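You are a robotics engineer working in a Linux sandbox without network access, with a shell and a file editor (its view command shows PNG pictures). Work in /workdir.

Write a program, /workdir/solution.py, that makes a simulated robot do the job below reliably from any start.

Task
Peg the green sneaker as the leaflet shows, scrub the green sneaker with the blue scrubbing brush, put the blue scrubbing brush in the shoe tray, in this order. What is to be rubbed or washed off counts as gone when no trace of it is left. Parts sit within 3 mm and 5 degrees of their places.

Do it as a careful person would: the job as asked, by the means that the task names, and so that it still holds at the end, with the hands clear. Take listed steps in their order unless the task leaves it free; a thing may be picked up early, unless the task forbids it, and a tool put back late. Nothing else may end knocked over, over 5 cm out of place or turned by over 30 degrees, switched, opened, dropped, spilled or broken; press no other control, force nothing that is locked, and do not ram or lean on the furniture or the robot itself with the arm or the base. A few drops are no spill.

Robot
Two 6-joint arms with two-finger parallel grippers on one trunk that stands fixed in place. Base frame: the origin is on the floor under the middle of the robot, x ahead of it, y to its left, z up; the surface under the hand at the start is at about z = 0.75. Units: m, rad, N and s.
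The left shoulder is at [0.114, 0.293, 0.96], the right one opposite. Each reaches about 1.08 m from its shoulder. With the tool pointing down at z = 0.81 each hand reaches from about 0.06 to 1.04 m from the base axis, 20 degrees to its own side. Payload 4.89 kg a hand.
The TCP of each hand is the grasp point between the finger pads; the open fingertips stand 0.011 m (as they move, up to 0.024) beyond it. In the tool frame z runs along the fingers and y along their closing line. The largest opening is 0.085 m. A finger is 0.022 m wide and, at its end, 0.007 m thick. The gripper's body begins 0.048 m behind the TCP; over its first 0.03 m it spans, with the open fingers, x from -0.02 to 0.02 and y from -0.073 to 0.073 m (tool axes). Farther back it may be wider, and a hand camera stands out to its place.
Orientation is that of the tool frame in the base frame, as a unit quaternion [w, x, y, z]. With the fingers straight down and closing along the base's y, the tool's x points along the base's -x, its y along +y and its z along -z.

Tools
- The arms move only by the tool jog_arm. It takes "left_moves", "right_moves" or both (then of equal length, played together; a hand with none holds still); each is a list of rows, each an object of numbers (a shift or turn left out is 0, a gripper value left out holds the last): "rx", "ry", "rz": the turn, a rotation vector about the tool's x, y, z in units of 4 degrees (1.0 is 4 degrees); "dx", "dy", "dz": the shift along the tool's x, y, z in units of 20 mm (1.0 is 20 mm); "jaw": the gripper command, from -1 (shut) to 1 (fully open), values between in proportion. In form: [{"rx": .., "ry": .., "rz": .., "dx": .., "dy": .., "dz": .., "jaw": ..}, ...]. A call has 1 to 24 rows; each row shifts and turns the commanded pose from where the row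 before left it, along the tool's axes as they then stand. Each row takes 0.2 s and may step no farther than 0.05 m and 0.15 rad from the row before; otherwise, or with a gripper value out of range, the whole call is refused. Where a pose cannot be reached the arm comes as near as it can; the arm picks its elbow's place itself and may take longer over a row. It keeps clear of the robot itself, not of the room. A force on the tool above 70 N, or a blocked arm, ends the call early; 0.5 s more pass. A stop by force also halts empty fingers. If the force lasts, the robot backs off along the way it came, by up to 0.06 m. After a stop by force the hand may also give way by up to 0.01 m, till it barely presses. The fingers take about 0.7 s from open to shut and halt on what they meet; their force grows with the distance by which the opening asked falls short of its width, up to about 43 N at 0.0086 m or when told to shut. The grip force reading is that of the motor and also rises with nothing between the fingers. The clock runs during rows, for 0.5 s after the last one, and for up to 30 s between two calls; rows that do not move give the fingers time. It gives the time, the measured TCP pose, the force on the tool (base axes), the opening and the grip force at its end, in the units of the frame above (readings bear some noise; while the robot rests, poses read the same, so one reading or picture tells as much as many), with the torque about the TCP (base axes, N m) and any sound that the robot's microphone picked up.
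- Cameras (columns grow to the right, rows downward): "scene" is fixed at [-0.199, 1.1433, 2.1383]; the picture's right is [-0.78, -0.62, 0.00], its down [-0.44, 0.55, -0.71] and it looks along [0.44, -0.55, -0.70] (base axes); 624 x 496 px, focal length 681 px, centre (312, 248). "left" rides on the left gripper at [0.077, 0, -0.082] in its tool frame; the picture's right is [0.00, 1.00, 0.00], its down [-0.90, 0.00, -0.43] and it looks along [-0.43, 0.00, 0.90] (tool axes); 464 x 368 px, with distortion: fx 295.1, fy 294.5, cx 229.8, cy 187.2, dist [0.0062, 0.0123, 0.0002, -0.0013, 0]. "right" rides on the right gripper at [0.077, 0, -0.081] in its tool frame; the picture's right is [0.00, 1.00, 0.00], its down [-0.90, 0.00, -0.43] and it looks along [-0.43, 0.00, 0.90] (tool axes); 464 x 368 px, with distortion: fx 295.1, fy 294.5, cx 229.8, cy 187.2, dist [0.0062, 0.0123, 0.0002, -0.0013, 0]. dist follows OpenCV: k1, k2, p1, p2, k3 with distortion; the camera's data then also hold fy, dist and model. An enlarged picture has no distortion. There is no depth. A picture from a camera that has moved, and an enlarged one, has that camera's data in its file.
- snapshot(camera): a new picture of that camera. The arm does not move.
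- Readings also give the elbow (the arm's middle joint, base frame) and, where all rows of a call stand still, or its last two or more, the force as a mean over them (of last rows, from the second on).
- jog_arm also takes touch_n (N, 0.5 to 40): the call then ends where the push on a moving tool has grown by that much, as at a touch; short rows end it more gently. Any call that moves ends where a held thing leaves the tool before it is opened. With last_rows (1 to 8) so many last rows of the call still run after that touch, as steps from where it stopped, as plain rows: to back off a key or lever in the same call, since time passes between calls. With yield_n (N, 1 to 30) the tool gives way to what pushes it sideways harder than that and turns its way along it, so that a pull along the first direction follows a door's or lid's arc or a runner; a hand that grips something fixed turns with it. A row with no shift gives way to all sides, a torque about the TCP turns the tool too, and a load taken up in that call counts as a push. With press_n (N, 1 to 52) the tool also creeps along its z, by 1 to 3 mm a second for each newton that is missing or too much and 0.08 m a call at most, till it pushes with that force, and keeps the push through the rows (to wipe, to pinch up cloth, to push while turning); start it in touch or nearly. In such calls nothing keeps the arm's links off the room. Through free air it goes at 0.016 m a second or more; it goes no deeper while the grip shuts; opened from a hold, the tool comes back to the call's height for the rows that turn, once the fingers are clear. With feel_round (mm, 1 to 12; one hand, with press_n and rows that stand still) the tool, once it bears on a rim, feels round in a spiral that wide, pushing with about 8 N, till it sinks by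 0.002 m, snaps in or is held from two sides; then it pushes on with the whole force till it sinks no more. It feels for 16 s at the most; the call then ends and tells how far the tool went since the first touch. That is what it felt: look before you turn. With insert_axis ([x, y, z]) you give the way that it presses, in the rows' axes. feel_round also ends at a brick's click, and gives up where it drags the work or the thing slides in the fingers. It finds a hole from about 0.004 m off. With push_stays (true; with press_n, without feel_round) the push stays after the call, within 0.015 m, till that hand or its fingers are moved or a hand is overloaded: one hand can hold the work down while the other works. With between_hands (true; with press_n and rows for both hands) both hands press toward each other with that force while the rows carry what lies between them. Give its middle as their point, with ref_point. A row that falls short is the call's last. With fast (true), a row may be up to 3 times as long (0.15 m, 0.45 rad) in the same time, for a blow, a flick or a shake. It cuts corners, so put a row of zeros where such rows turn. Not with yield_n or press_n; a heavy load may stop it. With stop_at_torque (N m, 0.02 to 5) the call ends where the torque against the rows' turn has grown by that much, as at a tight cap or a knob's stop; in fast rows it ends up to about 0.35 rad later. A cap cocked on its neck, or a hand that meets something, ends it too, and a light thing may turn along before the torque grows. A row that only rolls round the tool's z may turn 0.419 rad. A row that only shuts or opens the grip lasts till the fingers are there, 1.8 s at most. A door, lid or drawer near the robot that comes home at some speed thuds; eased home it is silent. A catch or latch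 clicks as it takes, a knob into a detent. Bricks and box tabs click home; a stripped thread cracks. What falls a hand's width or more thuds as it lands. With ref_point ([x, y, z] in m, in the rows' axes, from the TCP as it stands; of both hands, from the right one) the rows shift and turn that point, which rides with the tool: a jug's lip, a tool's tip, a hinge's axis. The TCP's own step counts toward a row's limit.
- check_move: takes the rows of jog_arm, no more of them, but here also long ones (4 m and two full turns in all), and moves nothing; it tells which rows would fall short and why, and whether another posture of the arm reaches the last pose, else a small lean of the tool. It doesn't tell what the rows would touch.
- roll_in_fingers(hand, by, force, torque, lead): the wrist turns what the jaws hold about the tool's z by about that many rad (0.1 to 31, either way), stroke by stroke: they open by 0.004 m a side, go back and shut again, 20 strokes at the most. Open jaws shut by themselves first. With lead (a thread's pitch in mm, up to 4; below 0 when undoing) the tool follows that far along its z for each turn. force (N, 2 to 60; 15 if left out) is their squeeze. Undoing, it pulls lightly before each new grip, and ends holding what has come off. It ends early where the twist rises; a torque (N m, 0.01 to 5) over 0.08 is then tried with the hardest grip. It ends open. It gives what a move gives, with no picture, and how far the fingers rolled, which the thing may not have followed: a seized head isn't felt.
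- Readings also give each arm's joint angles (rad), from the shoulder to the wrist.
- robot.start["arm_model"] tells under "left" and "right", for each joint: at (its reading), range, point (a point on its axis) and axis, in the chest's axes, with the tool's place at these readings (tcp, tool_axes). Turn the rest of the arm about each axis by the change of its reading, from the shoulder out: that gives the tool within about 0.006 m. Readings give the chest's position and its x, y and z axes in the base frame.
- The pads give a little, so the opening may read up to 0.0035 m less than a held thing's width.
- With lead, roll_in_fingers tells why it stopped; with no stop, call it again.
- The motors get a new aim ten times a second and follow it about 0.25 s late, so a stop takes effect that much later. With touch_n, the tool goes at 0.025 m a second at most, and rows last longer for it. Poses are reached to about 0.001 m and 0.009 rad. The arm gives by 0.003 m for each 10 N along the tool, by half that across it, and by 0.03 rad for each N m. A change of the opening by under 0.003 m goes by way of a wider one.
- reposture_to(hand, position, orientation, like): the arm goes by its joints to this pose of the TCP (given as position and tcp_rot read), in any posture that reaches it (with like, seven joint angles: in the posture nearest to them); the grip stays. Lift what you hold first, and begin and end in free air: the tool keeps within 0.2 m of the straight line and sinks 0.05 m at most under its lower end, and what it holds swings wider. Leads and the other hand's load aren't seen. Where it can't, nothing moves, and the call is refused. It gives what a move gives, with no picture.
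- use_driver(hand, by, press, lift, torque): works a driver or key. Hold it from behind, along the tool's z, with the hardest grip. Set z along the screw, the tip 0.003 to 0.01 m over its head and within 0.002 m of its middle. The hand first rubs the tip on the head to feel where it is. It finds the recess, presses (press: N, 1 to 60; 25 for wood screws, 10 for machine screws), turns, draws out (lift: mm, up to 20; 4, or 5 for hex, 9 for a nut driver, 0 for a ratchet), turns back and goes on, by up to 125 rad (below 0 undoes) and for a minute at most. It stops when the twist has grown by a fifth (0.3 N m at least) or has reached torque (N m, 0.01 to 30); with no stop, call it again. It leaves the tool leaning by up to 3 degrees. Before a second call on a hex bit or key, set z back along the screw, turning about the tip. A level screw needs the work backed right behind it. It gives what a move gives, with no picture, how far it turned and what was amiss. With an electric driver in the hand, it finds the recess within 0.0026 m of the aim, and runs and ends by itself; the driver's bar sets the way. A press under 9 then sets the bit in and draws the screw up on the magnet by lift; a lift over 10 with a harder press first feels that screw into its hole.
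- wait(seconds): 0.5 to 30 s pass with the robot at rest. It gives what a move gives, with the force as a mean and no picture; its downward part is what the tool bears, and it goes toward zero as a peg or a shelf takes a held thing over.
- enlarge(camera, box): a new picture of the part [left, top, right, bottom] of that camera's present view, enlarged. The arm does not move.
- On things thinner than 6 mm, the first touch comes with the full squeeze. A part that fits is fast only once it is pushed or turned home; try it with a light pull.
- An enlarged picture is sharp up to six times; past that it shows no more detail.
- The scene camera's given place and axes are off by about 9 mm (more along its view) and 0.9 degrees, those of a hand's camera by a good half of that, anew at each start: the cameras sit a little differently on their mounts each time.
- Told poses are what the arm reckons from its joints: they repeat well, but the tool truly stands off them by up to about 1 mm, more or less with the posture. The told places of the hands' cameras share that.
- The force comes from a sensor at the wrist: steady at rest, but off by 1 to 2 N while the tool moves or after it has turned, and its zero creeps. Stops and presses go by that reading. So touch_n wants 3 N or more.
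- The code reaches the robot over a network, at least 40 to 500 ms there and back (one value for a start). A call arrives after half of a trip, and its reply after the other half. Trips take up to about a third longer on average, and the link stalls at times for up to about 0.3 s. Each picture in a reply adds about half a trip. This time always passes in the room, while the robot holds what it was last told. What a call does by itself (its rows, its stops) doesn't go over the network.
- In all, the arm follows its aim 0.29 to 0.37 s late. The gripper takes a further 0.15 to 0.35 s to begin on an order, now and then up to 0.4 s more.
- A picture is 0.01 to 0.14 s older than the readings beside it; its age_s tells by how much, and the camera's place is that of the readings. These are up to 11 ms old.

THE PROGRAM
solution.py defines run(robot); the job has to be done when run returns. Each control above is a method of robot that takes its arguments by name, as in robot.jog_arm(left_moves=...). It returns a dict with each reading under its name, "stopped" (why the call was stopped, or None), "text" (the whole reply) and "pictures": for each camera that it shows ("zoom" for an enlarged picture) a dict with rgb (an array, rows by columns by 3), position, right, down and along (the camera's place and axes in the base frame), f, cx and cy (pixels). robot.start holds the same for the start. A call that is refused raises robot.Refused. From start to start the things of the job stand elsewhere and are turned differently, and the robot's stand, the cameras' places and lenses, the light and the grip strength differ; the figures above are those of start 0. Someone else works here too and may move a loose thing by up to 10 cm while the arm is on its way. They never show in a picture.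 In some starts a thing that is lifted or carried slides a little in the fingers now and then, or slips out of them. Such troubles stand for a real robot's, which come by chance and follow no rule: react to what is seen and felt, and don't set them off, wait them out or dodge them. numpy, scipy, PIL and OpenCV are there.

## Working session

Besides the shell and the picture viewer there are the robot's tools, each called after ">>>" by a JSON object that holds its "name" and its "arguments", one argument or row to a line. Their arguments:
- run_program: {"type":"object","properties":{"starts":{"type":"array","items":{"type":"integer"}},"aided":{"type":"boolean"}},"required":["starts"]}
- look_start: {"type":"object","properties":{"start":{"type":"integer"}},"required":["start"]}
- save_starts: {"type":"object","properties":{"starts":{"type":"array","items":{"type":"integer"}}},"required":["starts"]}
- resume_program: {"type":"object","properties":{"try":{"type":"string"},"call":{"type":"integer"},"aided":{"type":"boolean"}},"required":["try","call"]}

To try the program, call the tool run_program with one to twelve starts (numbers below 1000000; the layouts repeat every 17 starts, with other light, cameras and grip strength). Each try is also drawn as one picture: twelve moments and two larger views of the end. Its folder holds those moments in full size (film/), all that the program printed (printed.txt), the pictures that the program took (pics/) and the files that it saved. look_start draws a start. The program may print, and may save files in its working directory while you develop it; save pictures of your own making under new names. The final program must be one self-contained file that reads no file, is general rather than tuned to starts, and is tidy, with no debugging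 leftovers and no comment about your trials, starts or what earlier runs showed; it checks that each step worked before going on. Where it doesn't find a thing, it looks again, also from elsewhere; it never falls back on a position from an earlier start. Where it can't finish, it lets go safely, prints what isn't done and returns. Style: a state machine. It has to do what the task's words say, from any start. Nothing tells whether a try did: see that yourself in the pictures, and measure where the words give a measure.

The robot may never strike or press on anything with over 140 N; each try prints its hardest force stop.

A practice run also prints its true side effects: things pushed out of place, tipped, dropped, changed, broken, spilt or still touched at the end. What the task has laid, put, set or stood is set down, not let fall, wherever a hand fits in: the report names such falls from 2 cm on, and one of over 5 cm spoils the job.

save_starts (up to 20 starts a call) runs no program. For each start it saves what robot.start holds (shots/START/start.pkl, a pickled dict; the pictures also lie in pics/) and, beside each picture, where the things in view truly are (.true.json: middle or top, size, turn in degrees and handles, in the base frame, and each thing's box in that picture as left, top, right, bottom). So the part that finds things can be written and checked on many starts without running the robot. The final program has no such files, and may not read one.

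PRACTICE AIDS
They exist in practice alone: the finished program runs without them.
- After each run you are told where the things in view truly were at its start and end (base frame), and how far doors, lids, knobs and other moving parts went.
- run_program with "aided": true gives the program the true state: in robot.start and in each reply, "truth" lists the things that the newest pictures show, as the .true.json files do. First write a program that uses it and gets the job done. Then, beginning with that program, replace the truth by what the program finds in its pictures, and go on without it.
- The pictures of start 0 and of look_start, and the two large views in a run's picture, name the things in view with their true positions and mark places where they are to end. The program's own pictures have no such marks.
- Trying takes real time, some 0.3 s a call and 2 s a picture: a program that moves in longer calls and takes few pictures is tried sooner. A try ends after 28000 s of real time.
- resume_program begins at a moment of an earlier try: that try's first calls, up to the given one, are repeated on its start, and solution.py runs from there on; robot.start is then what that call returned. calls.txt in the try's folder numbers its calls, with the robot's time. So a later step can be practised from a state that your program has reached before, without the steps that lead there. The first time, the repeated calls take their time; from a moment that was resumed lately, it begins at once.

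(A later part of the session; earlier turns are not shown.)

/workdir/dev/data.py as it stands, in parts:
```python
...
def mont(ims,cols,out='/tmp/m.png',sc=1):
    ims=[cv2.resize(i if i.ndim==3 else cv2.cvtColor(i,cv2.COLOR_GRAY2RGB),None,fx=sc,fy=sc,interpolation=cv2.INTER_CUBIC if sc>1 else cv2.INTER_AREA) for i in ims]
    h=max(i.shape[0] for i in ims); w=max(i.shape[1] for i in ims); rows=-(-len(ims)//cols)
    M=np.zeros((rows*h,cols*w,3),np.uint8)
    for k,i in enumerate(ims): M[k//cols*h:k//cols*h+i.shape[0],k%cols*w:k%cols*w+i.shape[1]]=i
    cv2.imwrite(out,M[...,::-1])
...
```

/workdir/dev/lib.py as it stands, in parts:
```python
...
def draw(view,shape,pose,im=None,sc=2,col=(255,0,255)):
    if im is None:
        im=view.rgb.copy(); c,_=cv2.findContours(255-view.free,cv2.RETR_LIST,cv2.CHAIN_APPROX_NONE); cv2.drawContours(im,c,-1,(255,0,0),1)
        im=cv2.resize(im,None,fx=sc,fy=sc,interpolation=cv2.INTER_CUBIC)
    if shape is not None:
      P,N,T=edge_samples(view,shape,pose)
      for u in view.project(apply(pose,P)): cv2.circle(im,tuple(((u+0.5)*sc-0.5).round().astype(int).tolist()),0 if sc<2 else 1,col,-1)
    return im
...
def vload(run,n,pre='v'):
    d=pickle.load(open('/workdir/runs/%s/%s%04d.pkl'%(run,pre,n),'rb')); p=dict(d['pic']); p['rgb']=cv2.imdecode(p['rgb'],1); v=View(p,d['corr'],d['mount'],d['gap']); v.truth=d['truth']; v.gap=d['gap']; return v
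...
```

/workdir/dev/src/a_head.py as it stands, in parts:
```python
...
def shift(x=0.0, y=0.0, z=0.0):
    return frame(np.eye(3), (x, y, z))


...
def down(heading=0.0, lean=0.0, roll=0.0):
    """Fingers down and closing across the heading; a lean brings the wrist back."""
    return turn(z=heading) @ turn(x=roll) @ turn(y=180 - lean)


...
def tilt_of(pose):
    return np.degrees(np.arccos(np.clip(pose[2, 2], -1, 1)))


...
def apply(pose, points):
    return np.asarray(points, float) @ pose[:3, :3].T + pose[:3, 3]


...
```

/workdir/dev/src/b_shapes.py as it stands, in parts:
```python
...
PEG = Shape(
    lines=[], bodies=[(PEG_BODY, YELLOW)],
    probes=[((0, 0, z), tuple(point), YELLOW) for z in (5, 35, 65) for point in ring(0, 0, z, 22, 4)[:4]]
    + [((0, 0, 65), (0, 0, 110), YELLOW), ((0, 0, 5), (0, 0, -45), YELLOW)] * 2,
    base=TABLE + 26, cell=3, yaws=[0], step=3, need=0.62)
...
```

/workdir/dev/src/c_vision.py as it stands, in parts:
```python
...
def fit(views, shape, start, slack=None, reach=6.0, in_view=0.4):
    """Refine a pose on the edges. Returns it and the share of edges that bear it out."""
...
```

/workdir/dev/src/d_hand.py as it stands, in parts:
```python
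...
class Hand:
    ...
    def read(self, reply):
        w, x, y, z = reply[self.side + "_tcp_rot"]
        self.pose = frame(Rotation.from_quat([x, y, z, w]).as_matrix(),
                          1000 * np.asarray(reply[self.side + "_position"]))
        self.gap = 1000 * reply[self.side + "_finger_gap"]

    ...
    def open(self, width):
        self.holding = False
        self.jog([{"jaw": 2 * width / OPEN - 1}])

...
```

```bash
cd /workdir/dev; cat > /tmp/a.py <<'E'
exec(open('/workdir/dev/lib.py').read())
ims=[]
for r,n,lean,sl in (('022_start38',150,0,0),('022_start38',173,0,0),('022_start38',197,0,0),('022_start53',107,20,0),('022_start53',132,20,0),('022_start53',157,10,0),('022_start53',168,10,10)):
    v=vload(r,n); t=max([x for x in v.truth if 'peg' in x['name']],key=lambda x:x['centre'][2]); g=shift(z=72)@down(0,lean)
    s=v.tool@inv(g); print(r,n,'truth',np.array(t['centre'])*1000,t['tilt'],'nominal',apply(s,(0,0,26)))
    for slack in ((4,.7,3,.7,5,.01),(1.5,.7,12,.7,1.5,.01),(3,.7,12,.7,5,.01),(10,.7,20,.7,20,.01)):
        p,q=max((fit([v],PEG,s@shift(z=-k),slack,5.0,0.3) for k in (0,8)),key=lambda e:round(e[1],1)); print('    ',slack,apply(p,(0,0,26)),'tilt %.1f q %.2f'%(tilt_of(p),q))
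    if n in(150,157,168): ims.append(draw(v,PEG,p,sc=3)[330:950,450:950])
mont(ims,3)
E
python /tmp/a.py; grep "fit BAR\|touch\|press\|in_hand\|CRADLE" ../runs/022_start53/log.txt | awk '$1>28 && $1<72' | grep -v "q 0.[0-6]" | sed 's/  */ /g' | cut -c1-150
```

```text
022_start38 150 truth [542. 178. 934.] 0 nominal [542.13 177.26 937.83]
     (4, 0.7, 3, 0.7, 5, 0.01) [542.51 178.49 935.29] tilt 1.2 q 1.00
     (1.5, 0.7, 12, 0.7, 1.5, 0.01) [542.36 177.1  932.91] tilt 0.4 q 1.00
     (3, 0.7, 12, 0.7, 5, 0.01) [542.35 176.99 932.74] tilt 0.5 q 1.00
     (10, 0.7, 20, 0.7, 20, 0.01) [542.33 176.77 932.37] tilt 0.6 q 1.00
022_start38 173 truth [610.  10. 936.] 0 nominal [609.81   9.87 937.99]
     (4, 0.7, 3, 0.7, 5, 0.01) [610.3    9.92 936.91] tilt 0.2 q 1.00
     (1.5, 0.7, 12, 0.7, 1.5, 0.01) [609.95   9.63 936.11] tilt 0.3 q 1.00
     (3, 0.7, 12, 0.7, 5, 0.01) [609.96   9.63 936.15] tilt 0.3 q 1.00
     (10, 0.7, 20, 0.7, 20, 0.01) [609.92   9.6  936.08] tilt 0.3 q 1.00
022_start38 197 truth [ 512. -148.  938.] 1 nominal [ 511.05 -148.96  937.14]
     (4, 0.7, 3, 0.7, 5, 0.01) [ 511.51 -147.51  938.46] tilt 0.3 q 1.00
     (1.5, 0.7, 12, 0.7, 1.5, 0.01) [ 511.46 -147.84  938.04] tilt 0.3 q 1.00
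     (3, 0.7, 12, 0.7, 5, 0.01) [ 511.59 -146.85  939.54] tilt 0.6 q 1.00
     (10, 0.7, 20, 0.7, 20, 0.01) [ 511.65 -146.31  940.39] tilt 1.1 q 1.00
022_start53 107 truth [634. 138. 939.] 0 nominal [633.17 136.82 939.19]
     (4, 0.7, 3, 0.7, 5, 0.01) [633.46 137.35 939.08] tilt 0.4 q 1.00
     (1.5, 0.7, 12, 0.7, 1.5, 0.01) [633.46 137.24 938.99] tilt 0.4 q 1.00
     (3, 0.7, 12, 0.7, 5, 0.01) [633.46 137.31 939.04] tilt 0.4 q 1.00
     (10, 0.7, 20, 0.7, 20, 0.01) [633.46 137.35 939.07] tilt 0.4 q 1.00
022_start53 132 truth [697. -30. 939.] 0 nominal [696.34 -30.84 937.9 ]
     (4, 0.7, 3, 0.7, 5, 0.01) [697.27 -30.42 938.24] tilt 0.2 q 1.00
     (1.5, 0.7, 12, 0.7, 1.5, 0.01) [697.07 -30.61 938.03] tilt 0.3 q 1.00
     (3, 0.7, 12, 0.7, 5, 0.01) [697.3  -30.4  938.27] tilt 0.1 q 1.00
     (10, 0.7, 20, 0.7, 20, 0.01) [697.42 -30.28 938.41] tilt 0.1 q 1.00
022_start53 157 truth [ 595. -190.  929.] 0 nominal [ 593.97 -190.37  938.13]
     (4, 0.7, 3, 0.7, 5, 0.01) [ 594.44 -186.38  933.45] tilt 3.2 q 1.00
     (1.5, 0.7, 12, 0.7, 1.5, 0.01) [ 594.3 -188.9  930.1] tilt 0.8 q 1.00
     (3, 0.7, 12, 0.7, 5, 0.01) [ 594.35 -187.91  931.36] tilt 1.8 q 1.00
     (10, 0.7, 20, 0.7, 20, 0.01) [ 594.36 -187.67  931.64] tilt 2.0 q 1.00
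022_start53 168 truth [ 595. -191.  933.] 5 nominal [ 592.96 -192.17  938.86]
     (4, 0.7, 3, 0.7, 5, 0.01) [ 593.96 -188.13  936.88] tilt 0.6 q 0.54
     (1.5, 0.7, 12, 0.7, 1.5, 0.01) [ 593.59 -191.84  932.15] tilt 3.3 q 0.49
     (3, 0.7, 12, 0.7, 5, 0.01) [ 593.82 -190.83  933.18] tilt 3.1 q 0.54
     (10, 0.7, 20, 0.7, 20, 0.01) [ 593.95 -189.26  935.06] tilt 2.0 q 0.58
 30 44.4 in_hand BAR (653.6 -78.3 787.0 | yaw -2.0 tilt 0.4) q 0.84 of 1 slid [-0.5 0.2 -2.1 -0.1 0.2 -0. ]
 32 47.4 jog l 6 {'touch_n': 6} [654.3 -78.1 784.1] F [0.2, 0.3, 0.0] M [0.02, -0.06, 0.0] gap 0.0299 39.9 row 6 (left touch 
 33 49.3 jog l 6 {'press_n': 12, 'insert_axis': [0.01, -0.0, 1.0]} [654.4 -78.2 784. ] F [-2.5, 1.7, 10.0] M [-0.03, -0.24, 0.14] gap 0.0299 39.1 
 38 55.0 fit CRADLE (655.7 -26.3 749.6 | yaw -91.9 tilt 0.1) q 0.90 d [-0.5 0.2 -0.4 0.1 -0.1 0. ]
 38 55.0 fit CRADLE (655.7 -26.3 749.6 | yaw -91.9 tilt 0.1) q 0.90 d [-0.2 -3.8 -0.4 0.1 -0.1 1.1]
 38 55.0 detect CRADLE 1
 38 55.0 fit BAR (654.5 -77.8 754.7 | yaw -1.8 tilt 0.0) q 0.91 d [ 0.5 -0.5 1. 0.1 0. 0.1]
 40 57.4 fit BAR (885.1 69.5 753.8 | yaw 89.9 tilt 0.1) q 0.87 d [ 0. -0.6 -0.2 -0.1 0. 1.9]
 43 63.0 fit BAR (885.0 68.7 753.6 | yaw 89.9 tilt 0.1) q 0.85 d [-0.8 0.1 -0.1 -0. -0. 0. ]
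 45 66.5 jog l 8 {'touch_n': 5} [882. 102.2 789.2] F [-0.1, 0.1, 0.1] M [0.0, 0.03, 0.01] gap 0.0401 0.1 
 48 70.9 jog l 2 {'touch_n': 4.0} [842. 102.4 789.8] F [-0.2, -0.3, -0.1] M [-0.11, -0.08, 0.01] gap 0.0303 39.5 
 52 77.5 fit BAR (842.7 68.9 753.7 | yaw 91.1 tilt 0.0) q 1.00 d [-0.6 -0.2 -0.3 -0. -0. -0.9]
 55 82.9 fit BAR (842.8 68.6 754.0 | yaw 91.1 tilt 0.1) q 0.91 d [-0.3 -0.1 0.2 -0. -0. 0. ]
 57 86.4 jog l 8 {'touch_n': 5} [842.9 68.5 781.1] F [0.2, 0.1, 0.0] M [-0.04, 0.04, 0.01] gap 0.0405 0.1 
 61 94.1 in_hand BAR (658.2 74.4 788.6 | yaw -2.1 tilt 0.4) q 0.84 of 1 slid [-1.1 0.2 0.3 -0. -0.2 -0. ]
 63 96.7 jog l 6 {'touch_n': 6} [659.9 73.4 792.6] F [0.5, 0.3, -1.2] M [-0.06, 0.11, -0.01] gap 0.0299 40.3 row 4 (left touch 
 64 114.8 jog l 4 {'press_n': 12, 'feel_round': 3, 'insert_axis': [-0.0, 0.0, 1.0]} [655.1 74.5 781. ] F [-4.6, -0.5, 13.4] M [-0.07, 0.38, -0.17] gap
 65 116.7 jog l 6 {'press_n': 12, 'insert_axis': [-0.0, 0.0, 1.0]} [655.2 74.6 780.8] F [-1.2, -1.8, 8.1] M [-0.13, -0.73, -0.05] gap 0.0299 39.9 
 70 123.2 fit CRADLE (652.9 -25.8 749.3 | yaw -91.4 tilt 0.0) q 0.87 d [-0.4 -2.8 -0.7 0. -0. 0.5]
 70 123.2 fit CRADLE (652.9 -25.8 749.3 | yaw -91.4 tilt 0.0) q 0.87 d [-0.5 -2.8 -0.7 0. -0. -1.4]
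 70 123.2 detect CRADLE 1
 70 123.2 fit BAR (654.6 74.8 754.0 | yaw -1.0 tilt 0.0) q 0.89 d [-0.7 0.6 0.8 0. -0. 0.4]
 70 123.2 fit BAR (652.0 -77.1 754.5 | yaw -1.3 tilt 0.1) q 0.86 d [ 0.3 -0.3 1.2 0.1 0. 0.1]
```

View /tmp/m.png

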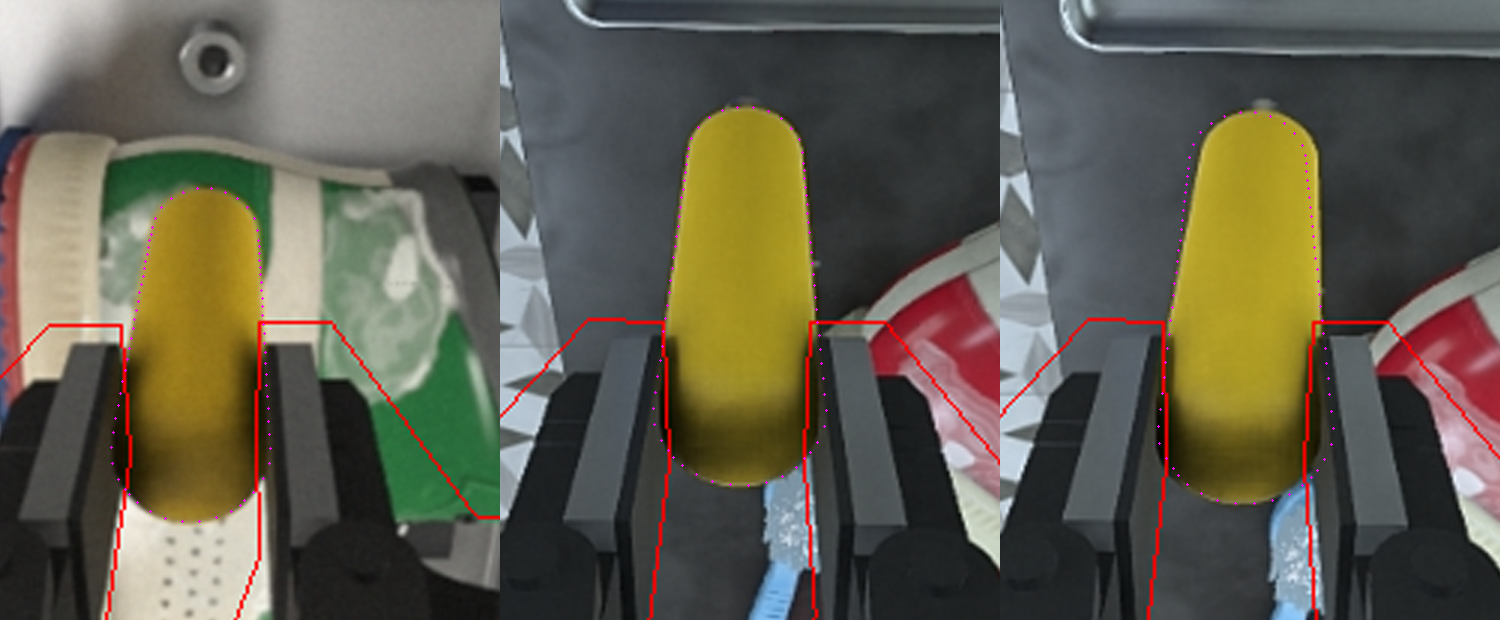

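```bash
cd /workdir/dev && wc -l src/*.py && cat src/a_head.py src/b_shapes.py
```

```text
   97 src/a_head.py
  109 src/b_shapes.py
  207 src/c_vision.py
  147 src/d_hand.py
  383 src/e_job.py
  943 total
"""Peg the green sneaker in its cradle, scrub it, and lay the brush in the shoe tray.

Lengths are in millimetres and angles in degrees; a pose is a 4 x 4 matrix in the base frame.
Things are found by fitting their outlines to the pictures of the two hand cameras.
"""
import contextlib
import itertools
from collections import Counter, namedtuple

import cv2
import numpy as np
from numpy.linalg import inv, norm
from scipy.optimize import least_squares
from scipy.spatial.transform import Rotation

TABLE = 750.0


# ---------------------------------------------------------------- poses

def frame(rotation, position):
    pose = np.eye(4)
    pose[:3, :3], pose[:3, 3] = rotation, position
    return pose


def shift(x=0.0, y=0.0, z=0.0):
    return frame(np.eye(3), (x, y, z))


def twist(step):
    """The pose of a shift step[:3] and a rotation vector step[3:]."""
    return frame(Rotation.from_rotvec(step[3:], degrees=True).as_matrix(), step[:3])


def untwist(pose):
    return np.r_[pose[:3, 3], Rotation.from_matrix(pose[:3, :3]).as_rotvec(degrees=True)]


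def turn(x=0.0, y=0.0, z=0.0):
    return twist(np.array([0, 0, 0, x, y, z], float))


def down(heading=0.0, lean=0.0, roll=0.0):
    """Fingers down and closing across the heading; a lean brings the wrist back."""
    return turn(z=heading) @ turn(x=roll) @ turn(y=180 - lean)


def spot(pose):
    return shift(*pose[:3, 3])


def level(pose, z):
    return shift(*pose[:2, 3], z) @ turn(z=yaw_of(pose))


def yaw_of(pose):
    return np.degrees(np.arctan2(pose[1, 0], pose[0, 0]))


def tilt_of(pose):
    return np.degrees(np.arccos(np.clip(pose[2, 2], -1, 1)))


def wrap(angle, middle=0.0, period=360.0):
    return (angle - middle + period / 2) % period + middle - period / 2


def apply(pose, points):
    return np.asarray(points, float) @ pose[:3, :3].T + pose[:3, 3]


def apart(a, b):
    """The level distance between two poses."""
    return norm(a[:2, 3] - b[:2, 3])


def close_to(a, b, distance, angle, period=360.0):
    return apart(a, b) < distance and abs(wrap(yaw_of(a) - yaw_of(b), 0, period)) < angle


def resample(path, step):
    """The rows of a path, with more between them wherever they lie over a step apart."""
    path = np.asarray(path, float)
    pieces = [np.linspace(a, b, int(norm(b - a) / step) + 1, endpoint=False) for a, b in zip(path, path[1:])]
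    return np.concatenate([*pieces, path[-1:]])


def box(x, y, z):
    return np.array(list(itertools.product(x, y, z)), float)


def ring(x, y, z, radius, count=16):
    angle = np.linspace(0, 2 * np.pi, count + 1)
    return np.c_[x + radius * np.cos(angle), y + radius * np.sin(angle), np.full(count + 1, z)]


# ---------------------------------------------------------------- what the things look like

# A tint weighs the square roots of red, green and blue so that an edge of the thing reads about 1.
GREEN, RED, BLUE = (-8, 8, 0), (5, -5, 0), (-4, 0, 4)
YELLOW, PALE_BLUE = (1.5, 3, -4.5), (-2, 0, 5)
LIGHT, DARK = (2, 2, 2), (-2.5, -1.5, -0.5)

# lines: edges on the surface, with the tint on their left as seen from above;
# bodies: convex parts whose outline shows; probes: pairs of points, the first richer in the tint;
# base: the height at which it lies; cell, yaws: the search's grid; step: the edges' sampling;
# need: the share of edges that must be found; plain: points of one colour; slack: how far a fit may
# leave its start, as shifts and turns in the thing's axes. A thing's origin is under its middle.
Shape = namedtuple("Shape", "lines bodies probes base cell yaws step need plain slack",
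                   defaults=[None, (30, 30, 1, 0.3, 0.3, 15)])


def dot_probes(x, y, z, radius, tint):
    return [((x, y, z), tuple(point), tint) for point in ring(x, y, z, radius, 4)[:4]]


def side_probes(lines, margin, step):
    probes = []
    for line, tint in lines:
        path = resample(line, step)
        for a, b in zip(path, path[1:]):
            middle = np.r_[(a + b)[:2] / 2, 10 * np.round((a + b)[2] / 20)]
            left = np.cross((0, 0, 1), b - a) * margin / norm((b - a)[:2])
            probes.append((middle + left, middle - left, tint))
    return probes


def rim_lines(length, width, z):
    """The straight parts of a tray's outer edge."""
    x, y = length / 2, width / 2
    return [(np.array(line) * (side, side, 1), LIGHT) for side in (1, -1)
            for line in ([(18 - x, -y, z), (x - 18, -y, z)], [(x, 18 - y, z), (x, y - 18, z)])]


# The cradle: x runs from heel to toe, y away from the fence.
SOCKETS = {"heel": (-163.0, -22.8), "lace": (4.4, 44.8), "toe": (163.7, -55.0)}
SOCKET_TOP = 23.0
CRADLE = Shape(
    lines=rim_lines(390.3, 230.7, 22.3) + [(ring(x, y, SOCKET_TOP, 5.8), DARK) for x, y in SOCKETS.values()] * 2,
    bodies=[(box((-133.7, 133.7), (-99.7, -90.5), (4.5, 59)), BLUE)],
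    probes=[((x, -96, 55), (x, -96 + side, 55), BLUE) for x in (-125, -60, 60, 125) for side in (-45, 45)]
    + [((x, -96, 55), (1.3 * x, -96, 55), BLUE) for x in (-128, 128, -122, 122)]
    + side_probes(rim_lines(390, 230, 20), 7, 70),
    base=TABLE, cell=4, yaws=np.arange(-180, 180, 3), step=4, need=0.6)

# A bar lies along x and has a hole near each end.
BAR_BODY = box((-83, 83), (-15, 15), (0, 18))
BAR = Shape(
    lines=[(ring(x, 0, 18.4, 3.5), DARK) for x in (-55, 55)] * 4,
    bodies=[(BAR_BODY, DARK)],
    probes=[probe for x in (-55, 55) for probe in dot_probes(x, 0, 18, 9, DARK)] * 2
    + [((x, 0, 18), (x, side, 18), DARK) for x in (-70, -20, 20, 70) for side in (-24, 24)],
    base=TABLE + 4, cell=1.5, yaws=np.arange(0, 180, 2), step=6, need=0.6,
    plain=box((-75, -68, *range(-42, 43, 7), 68, 75), (-9, 0, 9), (18,)),
    slack=(30, 30, 4, 0.3, 0.3, 15))

# A peg's frame is at its shoulder, over the pin.
PEG_BODY = np.concatenate([ring(0, 0, z, radius, 24) for z, radius in ((1, 10.8), (67.5, 10.8), (70.5, 9))])
PEG = Shape(
    lines=[], bodies=[(PEG_BODY, YELLOW)],
    probes=[((0, 0, z), tuple(point), YELLOW) for z in (5, 35, 65) for point in ring(0, 0, z, 22, 4)[:4]]
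    + [((0, 0, 65), (0, 0, 110), YELLOW), ((0, 0, 5), (0, 0, -45), YELLOW)] * 2,
    base=TABLE + 26, cell=3, yaws=[0], step=3, need=0.62)

# The sneaker lies on its side: x runs to the toe, y from the sole to the collar.
SNEAKER_LINES = [
    ([(129.3, -62.7, 88), (119.3, -65.3, 95), (104.3, -68.7, 102), (79.3, -72.9, 107.5), (50, -75.3, 109),
      (19, -75.3, 104), (-21, -75.3, 92), (-61, -75.3, 84), (-101, -75.3, 80), (-121, -75.3, 74.5),
      (-136, -75.3, 66)], RED),
    ([(-139, -52, 61), (-121, -52.3, 72), (-101, -52.2, 77), (-51, -52.1, 83)], GREEN),
    ([(-54.7, -45.5, 84.5), (-88.2, -20.7, 82), (-100.7, -13.9, 80.5), (-120.7, -4.9, 73.5),
      (-136.7, -2.8, 61.5)], GREEN),
    ([(-136, 12, 58), (-121, 12.5, 71), (-101, 10.6, 79), (-75.7, 10.9, 84), (-45.7, 17.5, 85),
      (-28.7, 13.6, 83.5), (-0.7, -3.6, 89), (17.6, -16.2, 95.5), (25.2, -25.5, 99.5), (21.4, -49.5, 101)], GREEN),
    ([(25, -52.5, 102), (59, -52.4, 106), (84.3, -48.9, 103.5), (104.3, -45.8, 98.5), (119.3, -42.4, 91)], GREEN),
    ([(-61.8, 77.5, 89), (-63.2, 68.9, 89.5), (-85.9, 62, 87.5), (-106.1, 52.4, 80.5)], GREEN)]
SNEAKER = Shape(
    lines=SNEAKER_LINES, bodies=[],
    probes=side_probes(SNEAKER_LINES[1:], 7, 35)
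    + [((x, y, 80), (-40, -8, 80), GREEN) for x, y in ((-50, 35), (-55, 60), (-75, 50))],
    base=TABLE + 4, cell=3, yaws=np.arange(-180, 180, 3), step=3, need=0.55)

# The brush lies with its bristles up or down; x runs from the head to the tail.
BRUSH_SIDE = np.array([(-117.5, 0, 8), (-113, 12, 8), (-99, 22, 7), (-79, 24.5, 5), (-60, 20.3, 4), (-45, 11.3, 5),
                       (-20, 8.3, 6), (10, 9.6, 6), (40, 11, 6), (90, 7.6, 6), (112.5, 7.5, 6), (118, 0, 7)])
BRUSH_HEAD = -79.0
FLIP = shift(z=30) @ turn(x=180)


def brush_shape(side, tint, need):
    lines = [(side[::-1], tint), (side * (1, -1, 1), tint)]
    height = 10 * round(side[6, 2] / 10)
    probes = [((x, 0, height), (x, y, height), BLUE) for x in (-25, 15, 55) for y in (-20, 20)]
    return Shape(lines=lines, bodies=[], probes=probes + side_probes(lines, 6, 35),
                 base=TABLE, cell=3, yaws=np.arange(-180, 180, 3), step=3, need=need)


BRUSH_UP = brush_shape(BRUSH_SIDE, PALE_BLUE, 0.68)
BRUSH_DOWN = brush_shape(apply(FLIP, BRUSH_SIDE * (1, -1, 1)), (-6, 0, 6), 0.6)

TRAY = Shape(
    lines=rim_lines(341, 211, 12.5), bodies=[], probes=side_probes(rim_lines(341, 211, 12.5), 8, 45),
    base=TABLE, cell=4, yaws=np.arange(0, 180, 3), step=6, need=0.55)
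```

```bash
cd /workdir/dev && cat src/c_vision.py
```

```text
# ---------------------------------------------------------------- seeing

def camera_pose(picture):
    axes = np.column_stack([picture[key] for key in ("right", "down", "along")])
    return frame(Rotation.from_matrix(axes).as_matrix(), 1000 * np.asarray(picture["position"]))


def finger_outlines(gap):
    """Convex bodies in the tool frame that cover the fingers and their links."""
    half = gap / 2
    tip = np.interp(gap, (0, 45, 85), (24, 21, 10))
    finger = np.r_[box((-12, 12), (half - 1, half + 9), (tip,)),
                   box((-14, 14), (half - 1, half + 20), (tip - 42,))]
    links = np.r_[box((-16, 16), (half - 1, half + 34), (tip - 42,)), box((-21, 21), (0, 70), (-55,))]
    return [body * (1, side, 1) for body in (finger, links) for side in (1, -1)]


class View:
    """One picture of a hand camera, with what the fingers hide marked as unseen."""

    def __init__(self, picture, correction, mount, gap, hidden=()):
        self.told = camera_pose(picture)
        self.pose = self.told @ correction
        self.tool = self.told @ inv(mount)
        self.rgb = picture["rgb"]
        self.matrix = np.array([[picture["f"], 0, picture["cx"] - 0.5],
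                                [0, picture.get("fy", picture["f"]), picture["cy"] - 0.5], [0, 0, 1]])
        self.dist = np.asarray(picture.get("dist", np.zeros(5)), float)
        self.free = np.full(self.rgb.shape[:2], 255, np.uint8)
        for body in [*finger_outlines(gap), *hidden]:
            pixels = self.project(apply(self.tool, body))
            cv2.fillConvexPoly(self.free, cv2.convexHull(pixels.astype(np.int32)), 0)
        self.image = cv2.GaussianBlur(np.sqrt(self.rgb.astype(np.float32) / 255), (0, 0), 0.7)
        self.image[self.free == 0] = np.nan

    def depth(self, points):
        return np.maximum((points - self.pose[:3, 3]) @ self.pose[:3, 2], 5.0)

    def project(self, points):
        flat = (points - self.pose[:3, 3]) @ self.pose[:3, :2] / self.depth(points)[..., None]
        x, y = flat[..., 0], flat[..., 1]
        k1, k2, p1, p2 = self.dist[:4]
        r = np.minimum(x * x + y * y, 1.5)
        gain = 1 + k1 * r + k2 * r * r
        flat = np.stack([x * gain + 2 * p1 * x * y + p2 * (r + 2 * x * x),
                         y * gain + 2 * p2 * x * y + p1 * (r + 2 * y * y)], -1)
        return flat * np.diag(self.matrix)[:2] + self.matrix[:2, 2]

    def sample(self, pixels):
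        """Colours at a 2-D array of pixels; NaN where nothing is seen."""
        return cv2.remap(self.image, pixels.astype(np.float32), None, cv2.INTER_LINEAR,
                         borderValue=(np.nan,) * 3)


def calibrate(views):
    """The camera's true pose on its mount, from the features that pairs of views share."""
    sift = cv2.SIFT_create(contrastThreshold=0.015, enable_precise_upscale=True)
    rays, marks = [], []
    for view in views:
        grey = cv2.createCLAHE(2.0, (4, 4)).apply(cv2.cvtColor(view.rgb, cv2.COLOR_RGB2GRAY))
        keys, mark = sift.detectAndCompute(grey, cv2.erode(view.free, np.ones((15, 15))))
        flat = cv2.undistortPoints(np.array([[key.pt] for key in keys]), view.matrix, view.dist)
        rays.append(np.c_[flat[:, 0], np.ones(len(keys))])
        marks.append(np.sqrt(mark / mark.sum(1, keepdims=True)))
    pairs = []
    for i, j in itertools.combinations(range(len(views)), 2):
        gap = np.sqrt(np.maximum(2 - 2 * marks[i] @ marks[j].T, 0))
        best, (first, second) = gap.argmin(1), np.sort(gap, 1)[:, :2].T
        good = np.flatnonzero((first < 0.8 * second) & (gap.argmin(0)[best] == np.arange(len(best))))
        pairs += [np.r_[i, j, rays[i][k], rays[j][best[k]]] for k in good]
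    pairs = np.array(pairs)
    told = np.array([view.told for view in views])

    def misses(step, pairs):
        """By how many pixels each pair of rays fails to meet, and how far off it does."""
        one, two = (told @ twist(step))[pairs[:, :2].astype(int).T]
        a = np.einsum("nij,nj->ni", one[:, :3, :3], pairs[:, 2:5] / norm(pairs[:, 2:5], axis=1)[:, None])
        b = np.einsum("nij,nj->ni", two[:, :3, :3], pairs[:, 5:8] / norm(pairs[:, 5:8], axis=1)[:, None])
        base, normal = two[:, :3, 3] - one[:, :3, 3], np.cross(a, b)
        spread = np.hypot(norm(np.cross(base, a), axis=1), norm(np.cross(base, b), axis=1))
        reach = (np.cross(base, b) * normal).sum(1) / ((normal ** 2).sum(1) + 1e-12)
        return views[0].matrix[0, 0] * (base * normal).sum(1) / (spread + 1e-9), reach

    step = np.zeros(6)
    for limit, scale in ((15, 3), (4, 1), (1.5, 0.4)):
        miss, reach = misses(step, pairs)
        kept = pairs[(abs(miss) < limit) & (reach > 150) & (reach < 650)]
        _, group, size = np.unique(kept[:, :2] @ (100, 1), return_inverse=True, return_counts=True)
        weight = np.sqrt(np.minimum(1, 60 / size[group]))
        step = least_squares(
            lambda s: np.r_[weight * np.arcsinh(misses(s, kept)[0] / scale), s / (8, 8, 8, 1, 1, 1)], step).x
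    return twist(step), len(kept)


def edge_samples(view, shape, pose):
    """Points on the shape's edges, the picture's directions across them, and their tints."""
    paths = [(resample(line, shape.step), tint) for line, tint in shape.lines]
    for body, tint in shape.bodies:
        hull = cv2.convexHull(view.project(apply(pose, body)).astype(np.float32),
                              clockwise=True, returnPoints=False)[:, 0]
        paths.append((resample(body[np.r_[hull, hull[0]]], shape.step), tint))
    points = np.concatenate([(path[1:] + path[:-1]) / 2 for path, _ in paths])
    along = np.concatenate([np.diff(view.project(apply(pose, path)), axis=0) for path, _ in paths])
    tints = np.concatenate([np.tile(tint, (len(path) - 1, 1)) for path, tint in paths])
    return points, along[:, ::-1] * (1, -1) / (norm(along, axis=1)[:, None] + 1e-9), tints


def find_edges(view, shape, pose, reach):
    """For each sample in view: its point, normal, edge pixel, edge strength and pixels per mm."""
    points, normals, tints = edge_samples(view, shape, pose)
    pixels = view.project(apply(pose, points))
    scale = view.matrix[0, 0] / view.depth(apply(pose, points))
    span = np.maximum(reach * scale, 2.0)[:, None]
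    width = np.maximum(0.7 * scale, 1.5)[:, None]
    offsets = span * np.linspace(-1, 1, 41)
    before, after = (view.sample(pixels[:, None] + (offsets + side)[..., None] * normals[:, None])
                     for side in (-width, width))
    rise = np.einsum("nmc,nc->nm", after - before, tints)
    seen = np.isfinite(rise[:, 20])
    rise = np.fmax(rise, 0)
    near = (rise * np.exp(-0.7 * (offsets / span) ** 2)).argmax(1)
    peak = np.where(abs(np.arange(41) - near[:, None]) <= 1.5 * width / span * 20, rise, 0)
    strength = peak.max(1)
    peak = np.maximum(peak - 0.75 * strength[:, None], 0) + 1e-12
    found = pixels + normals * ((peak * offsets).sum(1) / peak.sum(1))[:, None]
    return [column[seen] for column in (points, normals, found, strength, scale)]


def fit(views, shape, start, slack=None, reach=6.0, in_view=0.4):
    """Refine a pose on the edges. Returns it and the share of edges that bear it out."""
    def errors(step, edges):
        pose = start @ twist(step)
        return np.concatenate([((view.project(apply(pose, points)) - found) * normals).sum(1)
                               / np.maximum(0.5 * scale, 0.7)
                               for view, (points, normals, found, _, scale) in zip(views, edges)])

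    step = np.zeros(6)
    for span in np.geomspace(reach, 2.0, 8):
        edges = [find_edges(view, shape, start @ twist(step), span) for view in views]
        strength = np.concatenate([edge[3] for edge in edges])
        if len(strength) < 12:
            return start, 0.0
        for _ in range(3):
            error = errors(step, edges)
            slope = np.column_stack([errors(step + nudge, edges) - error for nudge in 0.01 * np.eye(6)]) / 0.01
            weight = np.clip(2 * strength - 0.3, 0, 1) / (1 + (error / (0.5 * span)) ** 2) ** 2
            prior = 4 / np.square(slack or shape.slack)
            step = step - np.linalg.solve(slope.T @ (weight[:, None] * slope) + np.diag(prior),
                                          slope.T @ (weight * error) + prior * step)
    pose = start @ twist(step)
    total = sum(len(edge_samples(view, shape, pose)[0]) for view in views)
    borne = (strength > 0.25) & (abs(errors(step, edges)) < 2.0)
    return pose, borne.sum() / max(len(borne), in_view * total)


def search(view, shape, centre, span):
    """Rough poses, best first, at which the shape's probes respond within span of a place."""
    cell = shape.cell
    places = np.array([probe[:2] for probe in shape.probes], float)
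    size = 2 * int(span / cell) + 1
    rim = int(norm(places[..., :2], axis=2).max() / cell) + 2
    axis = cell * (np.arange(size + 2 * rim) - size // 2 - rim)
    layers = {}

    def layer(place, tint):
        key = (round(place[2]), tint)
        if key not in layers:
            grid = np.stack(np.meshgrid(axis, axis, [place[2]], indexing="ij"), -1)[:, :, 0]
            layers[key] = view.sample(view.project(grid + (*centre[:2, 3], shape.base))) @ np.float32(tint)
        i, j = rim + np.round(place[:2] / cell).astype(int)
        return layers[key][i:i + size, j:j + size]

    best, best_yaw = np.zeros((2, size, size), np.float32)
    for yaw in shape.yaws:
        score = sum(np.minimum(np.fmax(layer(inner, probe[2]) - layer(outer, probe[2]), 0), 0.7)
                    for (inner, outer), probe in zip(apply(turn(z=yaw), places), shape.probes))
        best_yaw[score > best] = yaw
        best = np.maximum(best, score)
    best = cv2.GaussianBlur(best, (0, 0), 0.7)
    around = cv2.dilate(best, np.ones((2 * int(8 / cell) + 1,) * 2))
    peaks = np.argwhere((best == around) & (best > 0.25 * len(places)))
    for i, j in sorted(peaks.tolist(), key=lambda peak: -best[tuple(peak)]):
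        pose = shift(*centre[:2, 3] + axis[[rim + i, rim + j]], shape.base) @ turn(z=best_yaw[i, j])
        if is_plain(view, shape, pose):
            yield pose


def is_plain(view, shape, pose):
    """Whether the part of a thing that has no marks shows none."""
    if shape.plain is None:
        return True
    colours = view.sample(view.project(apply(pose, shape.plain))[None])[0]
    colours = colours[np.isfinite(colours[:, 0])]
    return len(colours) > 10 and np.percentile(abs(colours - np.median(colours, 0)).max(1), 85) < 0.06


def detect(view, shape, centre, span, count=4):
    """The poses of all things of a shape that the view shows near a place, best first."""
    found = []
    roughs = [level(centre, shape.base), *itertools.islice(search(view, shape, centre, span), count)]
    fits = [fit([view], shape, rough, reach=shape.cell + 5, in_view=0.8) for rough in roughs]
    for pose, share in sorted(fits, key=lambda entry: -entry[1]):
        if share >= shape.need and is_plain(view, shape, pose) and all(apart(pose, other) > 20 for other in found):
            found.append(pose)
    return found
```

```bash
cd /workdir/dev && cat src/d_hand.py
```

```text
# ---------------------------------------------------------------- moving

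CLEAR = 950.0   # an empty hand passes over the things on the table at this height
OPEN = 85.0


class Setback(Exception):
    """A step didn't work out."""


def heading_of(tool):
    return wrap(np.degrees(np.arctan2(-tool[0, 1], tool[1, 1])), 20)


def at_height(tool, z):
    return shift(z=z - tool[2, 3]) @ tool


def rows_along(poses, step, swing):
    """Rows of jog_arm that go straight from pose to pose."""
    rows = []
    for a, b in zip(poses, poses[1:]):
        way = untwist(inv(a) @ b)
        count = int(max(norm(way[:3]) / step, norm(way[3:]) / swing)) + 1
        for index in range(count):
            along = Rotation.from_rotvec(-way[3:] * index / count, degrees=True).apply(way[:3])
            values = np.r_[along / 20, way[3:] / 4] / count
            rows.append(dict(zip(("dx", "dy", "dz", "rx", "ry", "rz"), values.tolist())))
    return rows


class Hand:
    """One arm with its gripper and camera."""

    def __init__(self, robot, side):
        self.robot, self.side = robot, side
        self.read(robot.start)
        self.aim = self.pose
        self.mount = inv(self.pose) @ camera_pose(robot.start["pictures"][side])
        self.correction = np.eye(4)
        self.calibrated = False
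        self.holding, self.taken_at = False, None

    def read(self, reply):
        w, x, y, z = reply[self.side + "_tcp_rot"]
        self.pose = frame(Rotation.from_quat([x, y, z, w]).as_matrix(),
                          1000 * np.asarray(reply[self.side + "_position"]))
        self.gap = 1000 * reply[self.side + "_finger_gap"]

    def jog(self, rows, **options):
        """Play rows; returns why they were stopped, if they were."""
        for first in range(0, len(rows), 24):
            reply = self.robot.jog_arm(**{self.side + "_moves": rows[first:first + 24]}, **options)
            self.read(reply)
            if self.holding and self.gap < 6:
                self.aim, self.holding = self.pose, False
                raise Setback(f"the {self.side} hand lost what it held")
            if reply["stopped"]:
                return reply["stopped"]
        return None

    def reaches(self, *goals):
        rows = rows_along([self.aim, *goals], 2000, 90)
        return "fall short" not in self.robot.check_move(**{self.side + "_moves": rows})["text"]

    def move(self, *goals, step=45.0, strict=True):
        """Go through free air along straight lines."""
        for _ in range(2):
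            stopped = self.jog(rows_along([self.aim, *goals], step, 2 + step / 7.5))
            off = untwist(inv(goals[-1]) @ self.pose)
            if not stopped and norm(off[:3]) < 4 and norm(off[3:]) < 2.5:
                self.aim = goals[-1] @ twist(0.3 * off)
                return
            self.aim, goals = self.pose, goals[-1:]
            if stopped:
                raise Setback(stopped)
        if strict:
            raise Setback(f"the {self.side} hand can't get where it has to")

    def travel(self, goal, height=CLEAR, **options):
        """Go up to a safe height, across, and down to the goal."""
        start, end = (at_height(pose, max(pose[2, 3], height)) for pose in (self.aim, goal))
        way = [start] if self.aim[2, 3] < height - 3 else []
        if abs(heading_of(start) - heading_of(end)) > 150:
            way.append(shift(*(start + end)[:3, 3] / 2) @ down((heading_of(start) + heading_of(end)) / 2))
        self.move(*way, *([end] if goal[2, 3] < height - 3 else []), goal, **options)

    def touch(self, goal, force=4.0, step=5.0):
        """Go slowly till something is met; returns how far short of the goal that was."""
        self.jog(rows_along([self.aim, goal], step, 2), touch_n=force)
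        self.aim = self.pose
        return norm(self.pose[:3, 3] - goal[:3, 3])

    def press(self, rows, force, **options):
        stopped = self.jog(rows, press_n=force, **options)
        self.aim = self.pose
        return stopped

    def open(self, width):
        self.holding = False
        self.jog([{"jaw": 2 * width / OPEN - 1}])

    def take(self, grip, height, least, most, short=4.0):
        """Come down on a thing from a height and grip it."""
        self.move(shift(z=height) @ grip, step=18)
        if self.touch(grip, 5) > short:
            raise Setback(f"the {self.side} hand met something on its way down")
        self.grip(least, most)

    def release(self, width, height=50.0):
        self.open(width)
        self.move(shift(z=height) @ self.aim, step=15, strict=False)

    def grip(self, least, most):
        """Shut the fingers on something of a known width."""
        self.jog([{"jaw": -1.0}])
        if not least < self.gap < most:
            self.open(min(OPEN, most + 8))
            raise Setback(f"the {self.side} hand gripped {self.gap:.0f} mm of nothing known")
        self.holding, self.taken_at = True, self.pose

    def viewpoint(self, target, distance, heading=0.0, lean=0.0, roll=0.0):
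        """The pose from which a place lies in the part of the picture that the fingers leave free."""
        tool = down(heading, lean, roll)
        sight = tool @ self.mount @ turn(x=12) @ shift(z=distance)
        return shift(*(target[:3, 3] - sight[:3, 3])) @ tool

    def look(self, hidden=()):
        picture = self.robot.snapshot(camera=self.side)["pictures"][self.side]
        return View(picture, self.correction, self.mount, self.gap, hidden)

    def look_at(self, target, *viewpoint, hidden=()):
        self.travel(self.viewpoint(target, *viewpoint), strict=False)
        return self.look(hidden)

    def calibrate(self, tour):
        """Learn how the camera sits on its mount from a tour of viewpoints."""
        self.correction, matches = calibrate([self.look_at(*stop) for stop in tour])
        if matches < 100:
            raise Setback(f"the {self.side} camera's pictures have too little in common")
        self.calibrated = True

    def correct_height(self, error):
        """The tour leaves the camera's place along the fingers in doubt; a known height settles it."""
        self.correction = inv(self.mount) @ shift(z=error) @ self.mount @ self.correction
```

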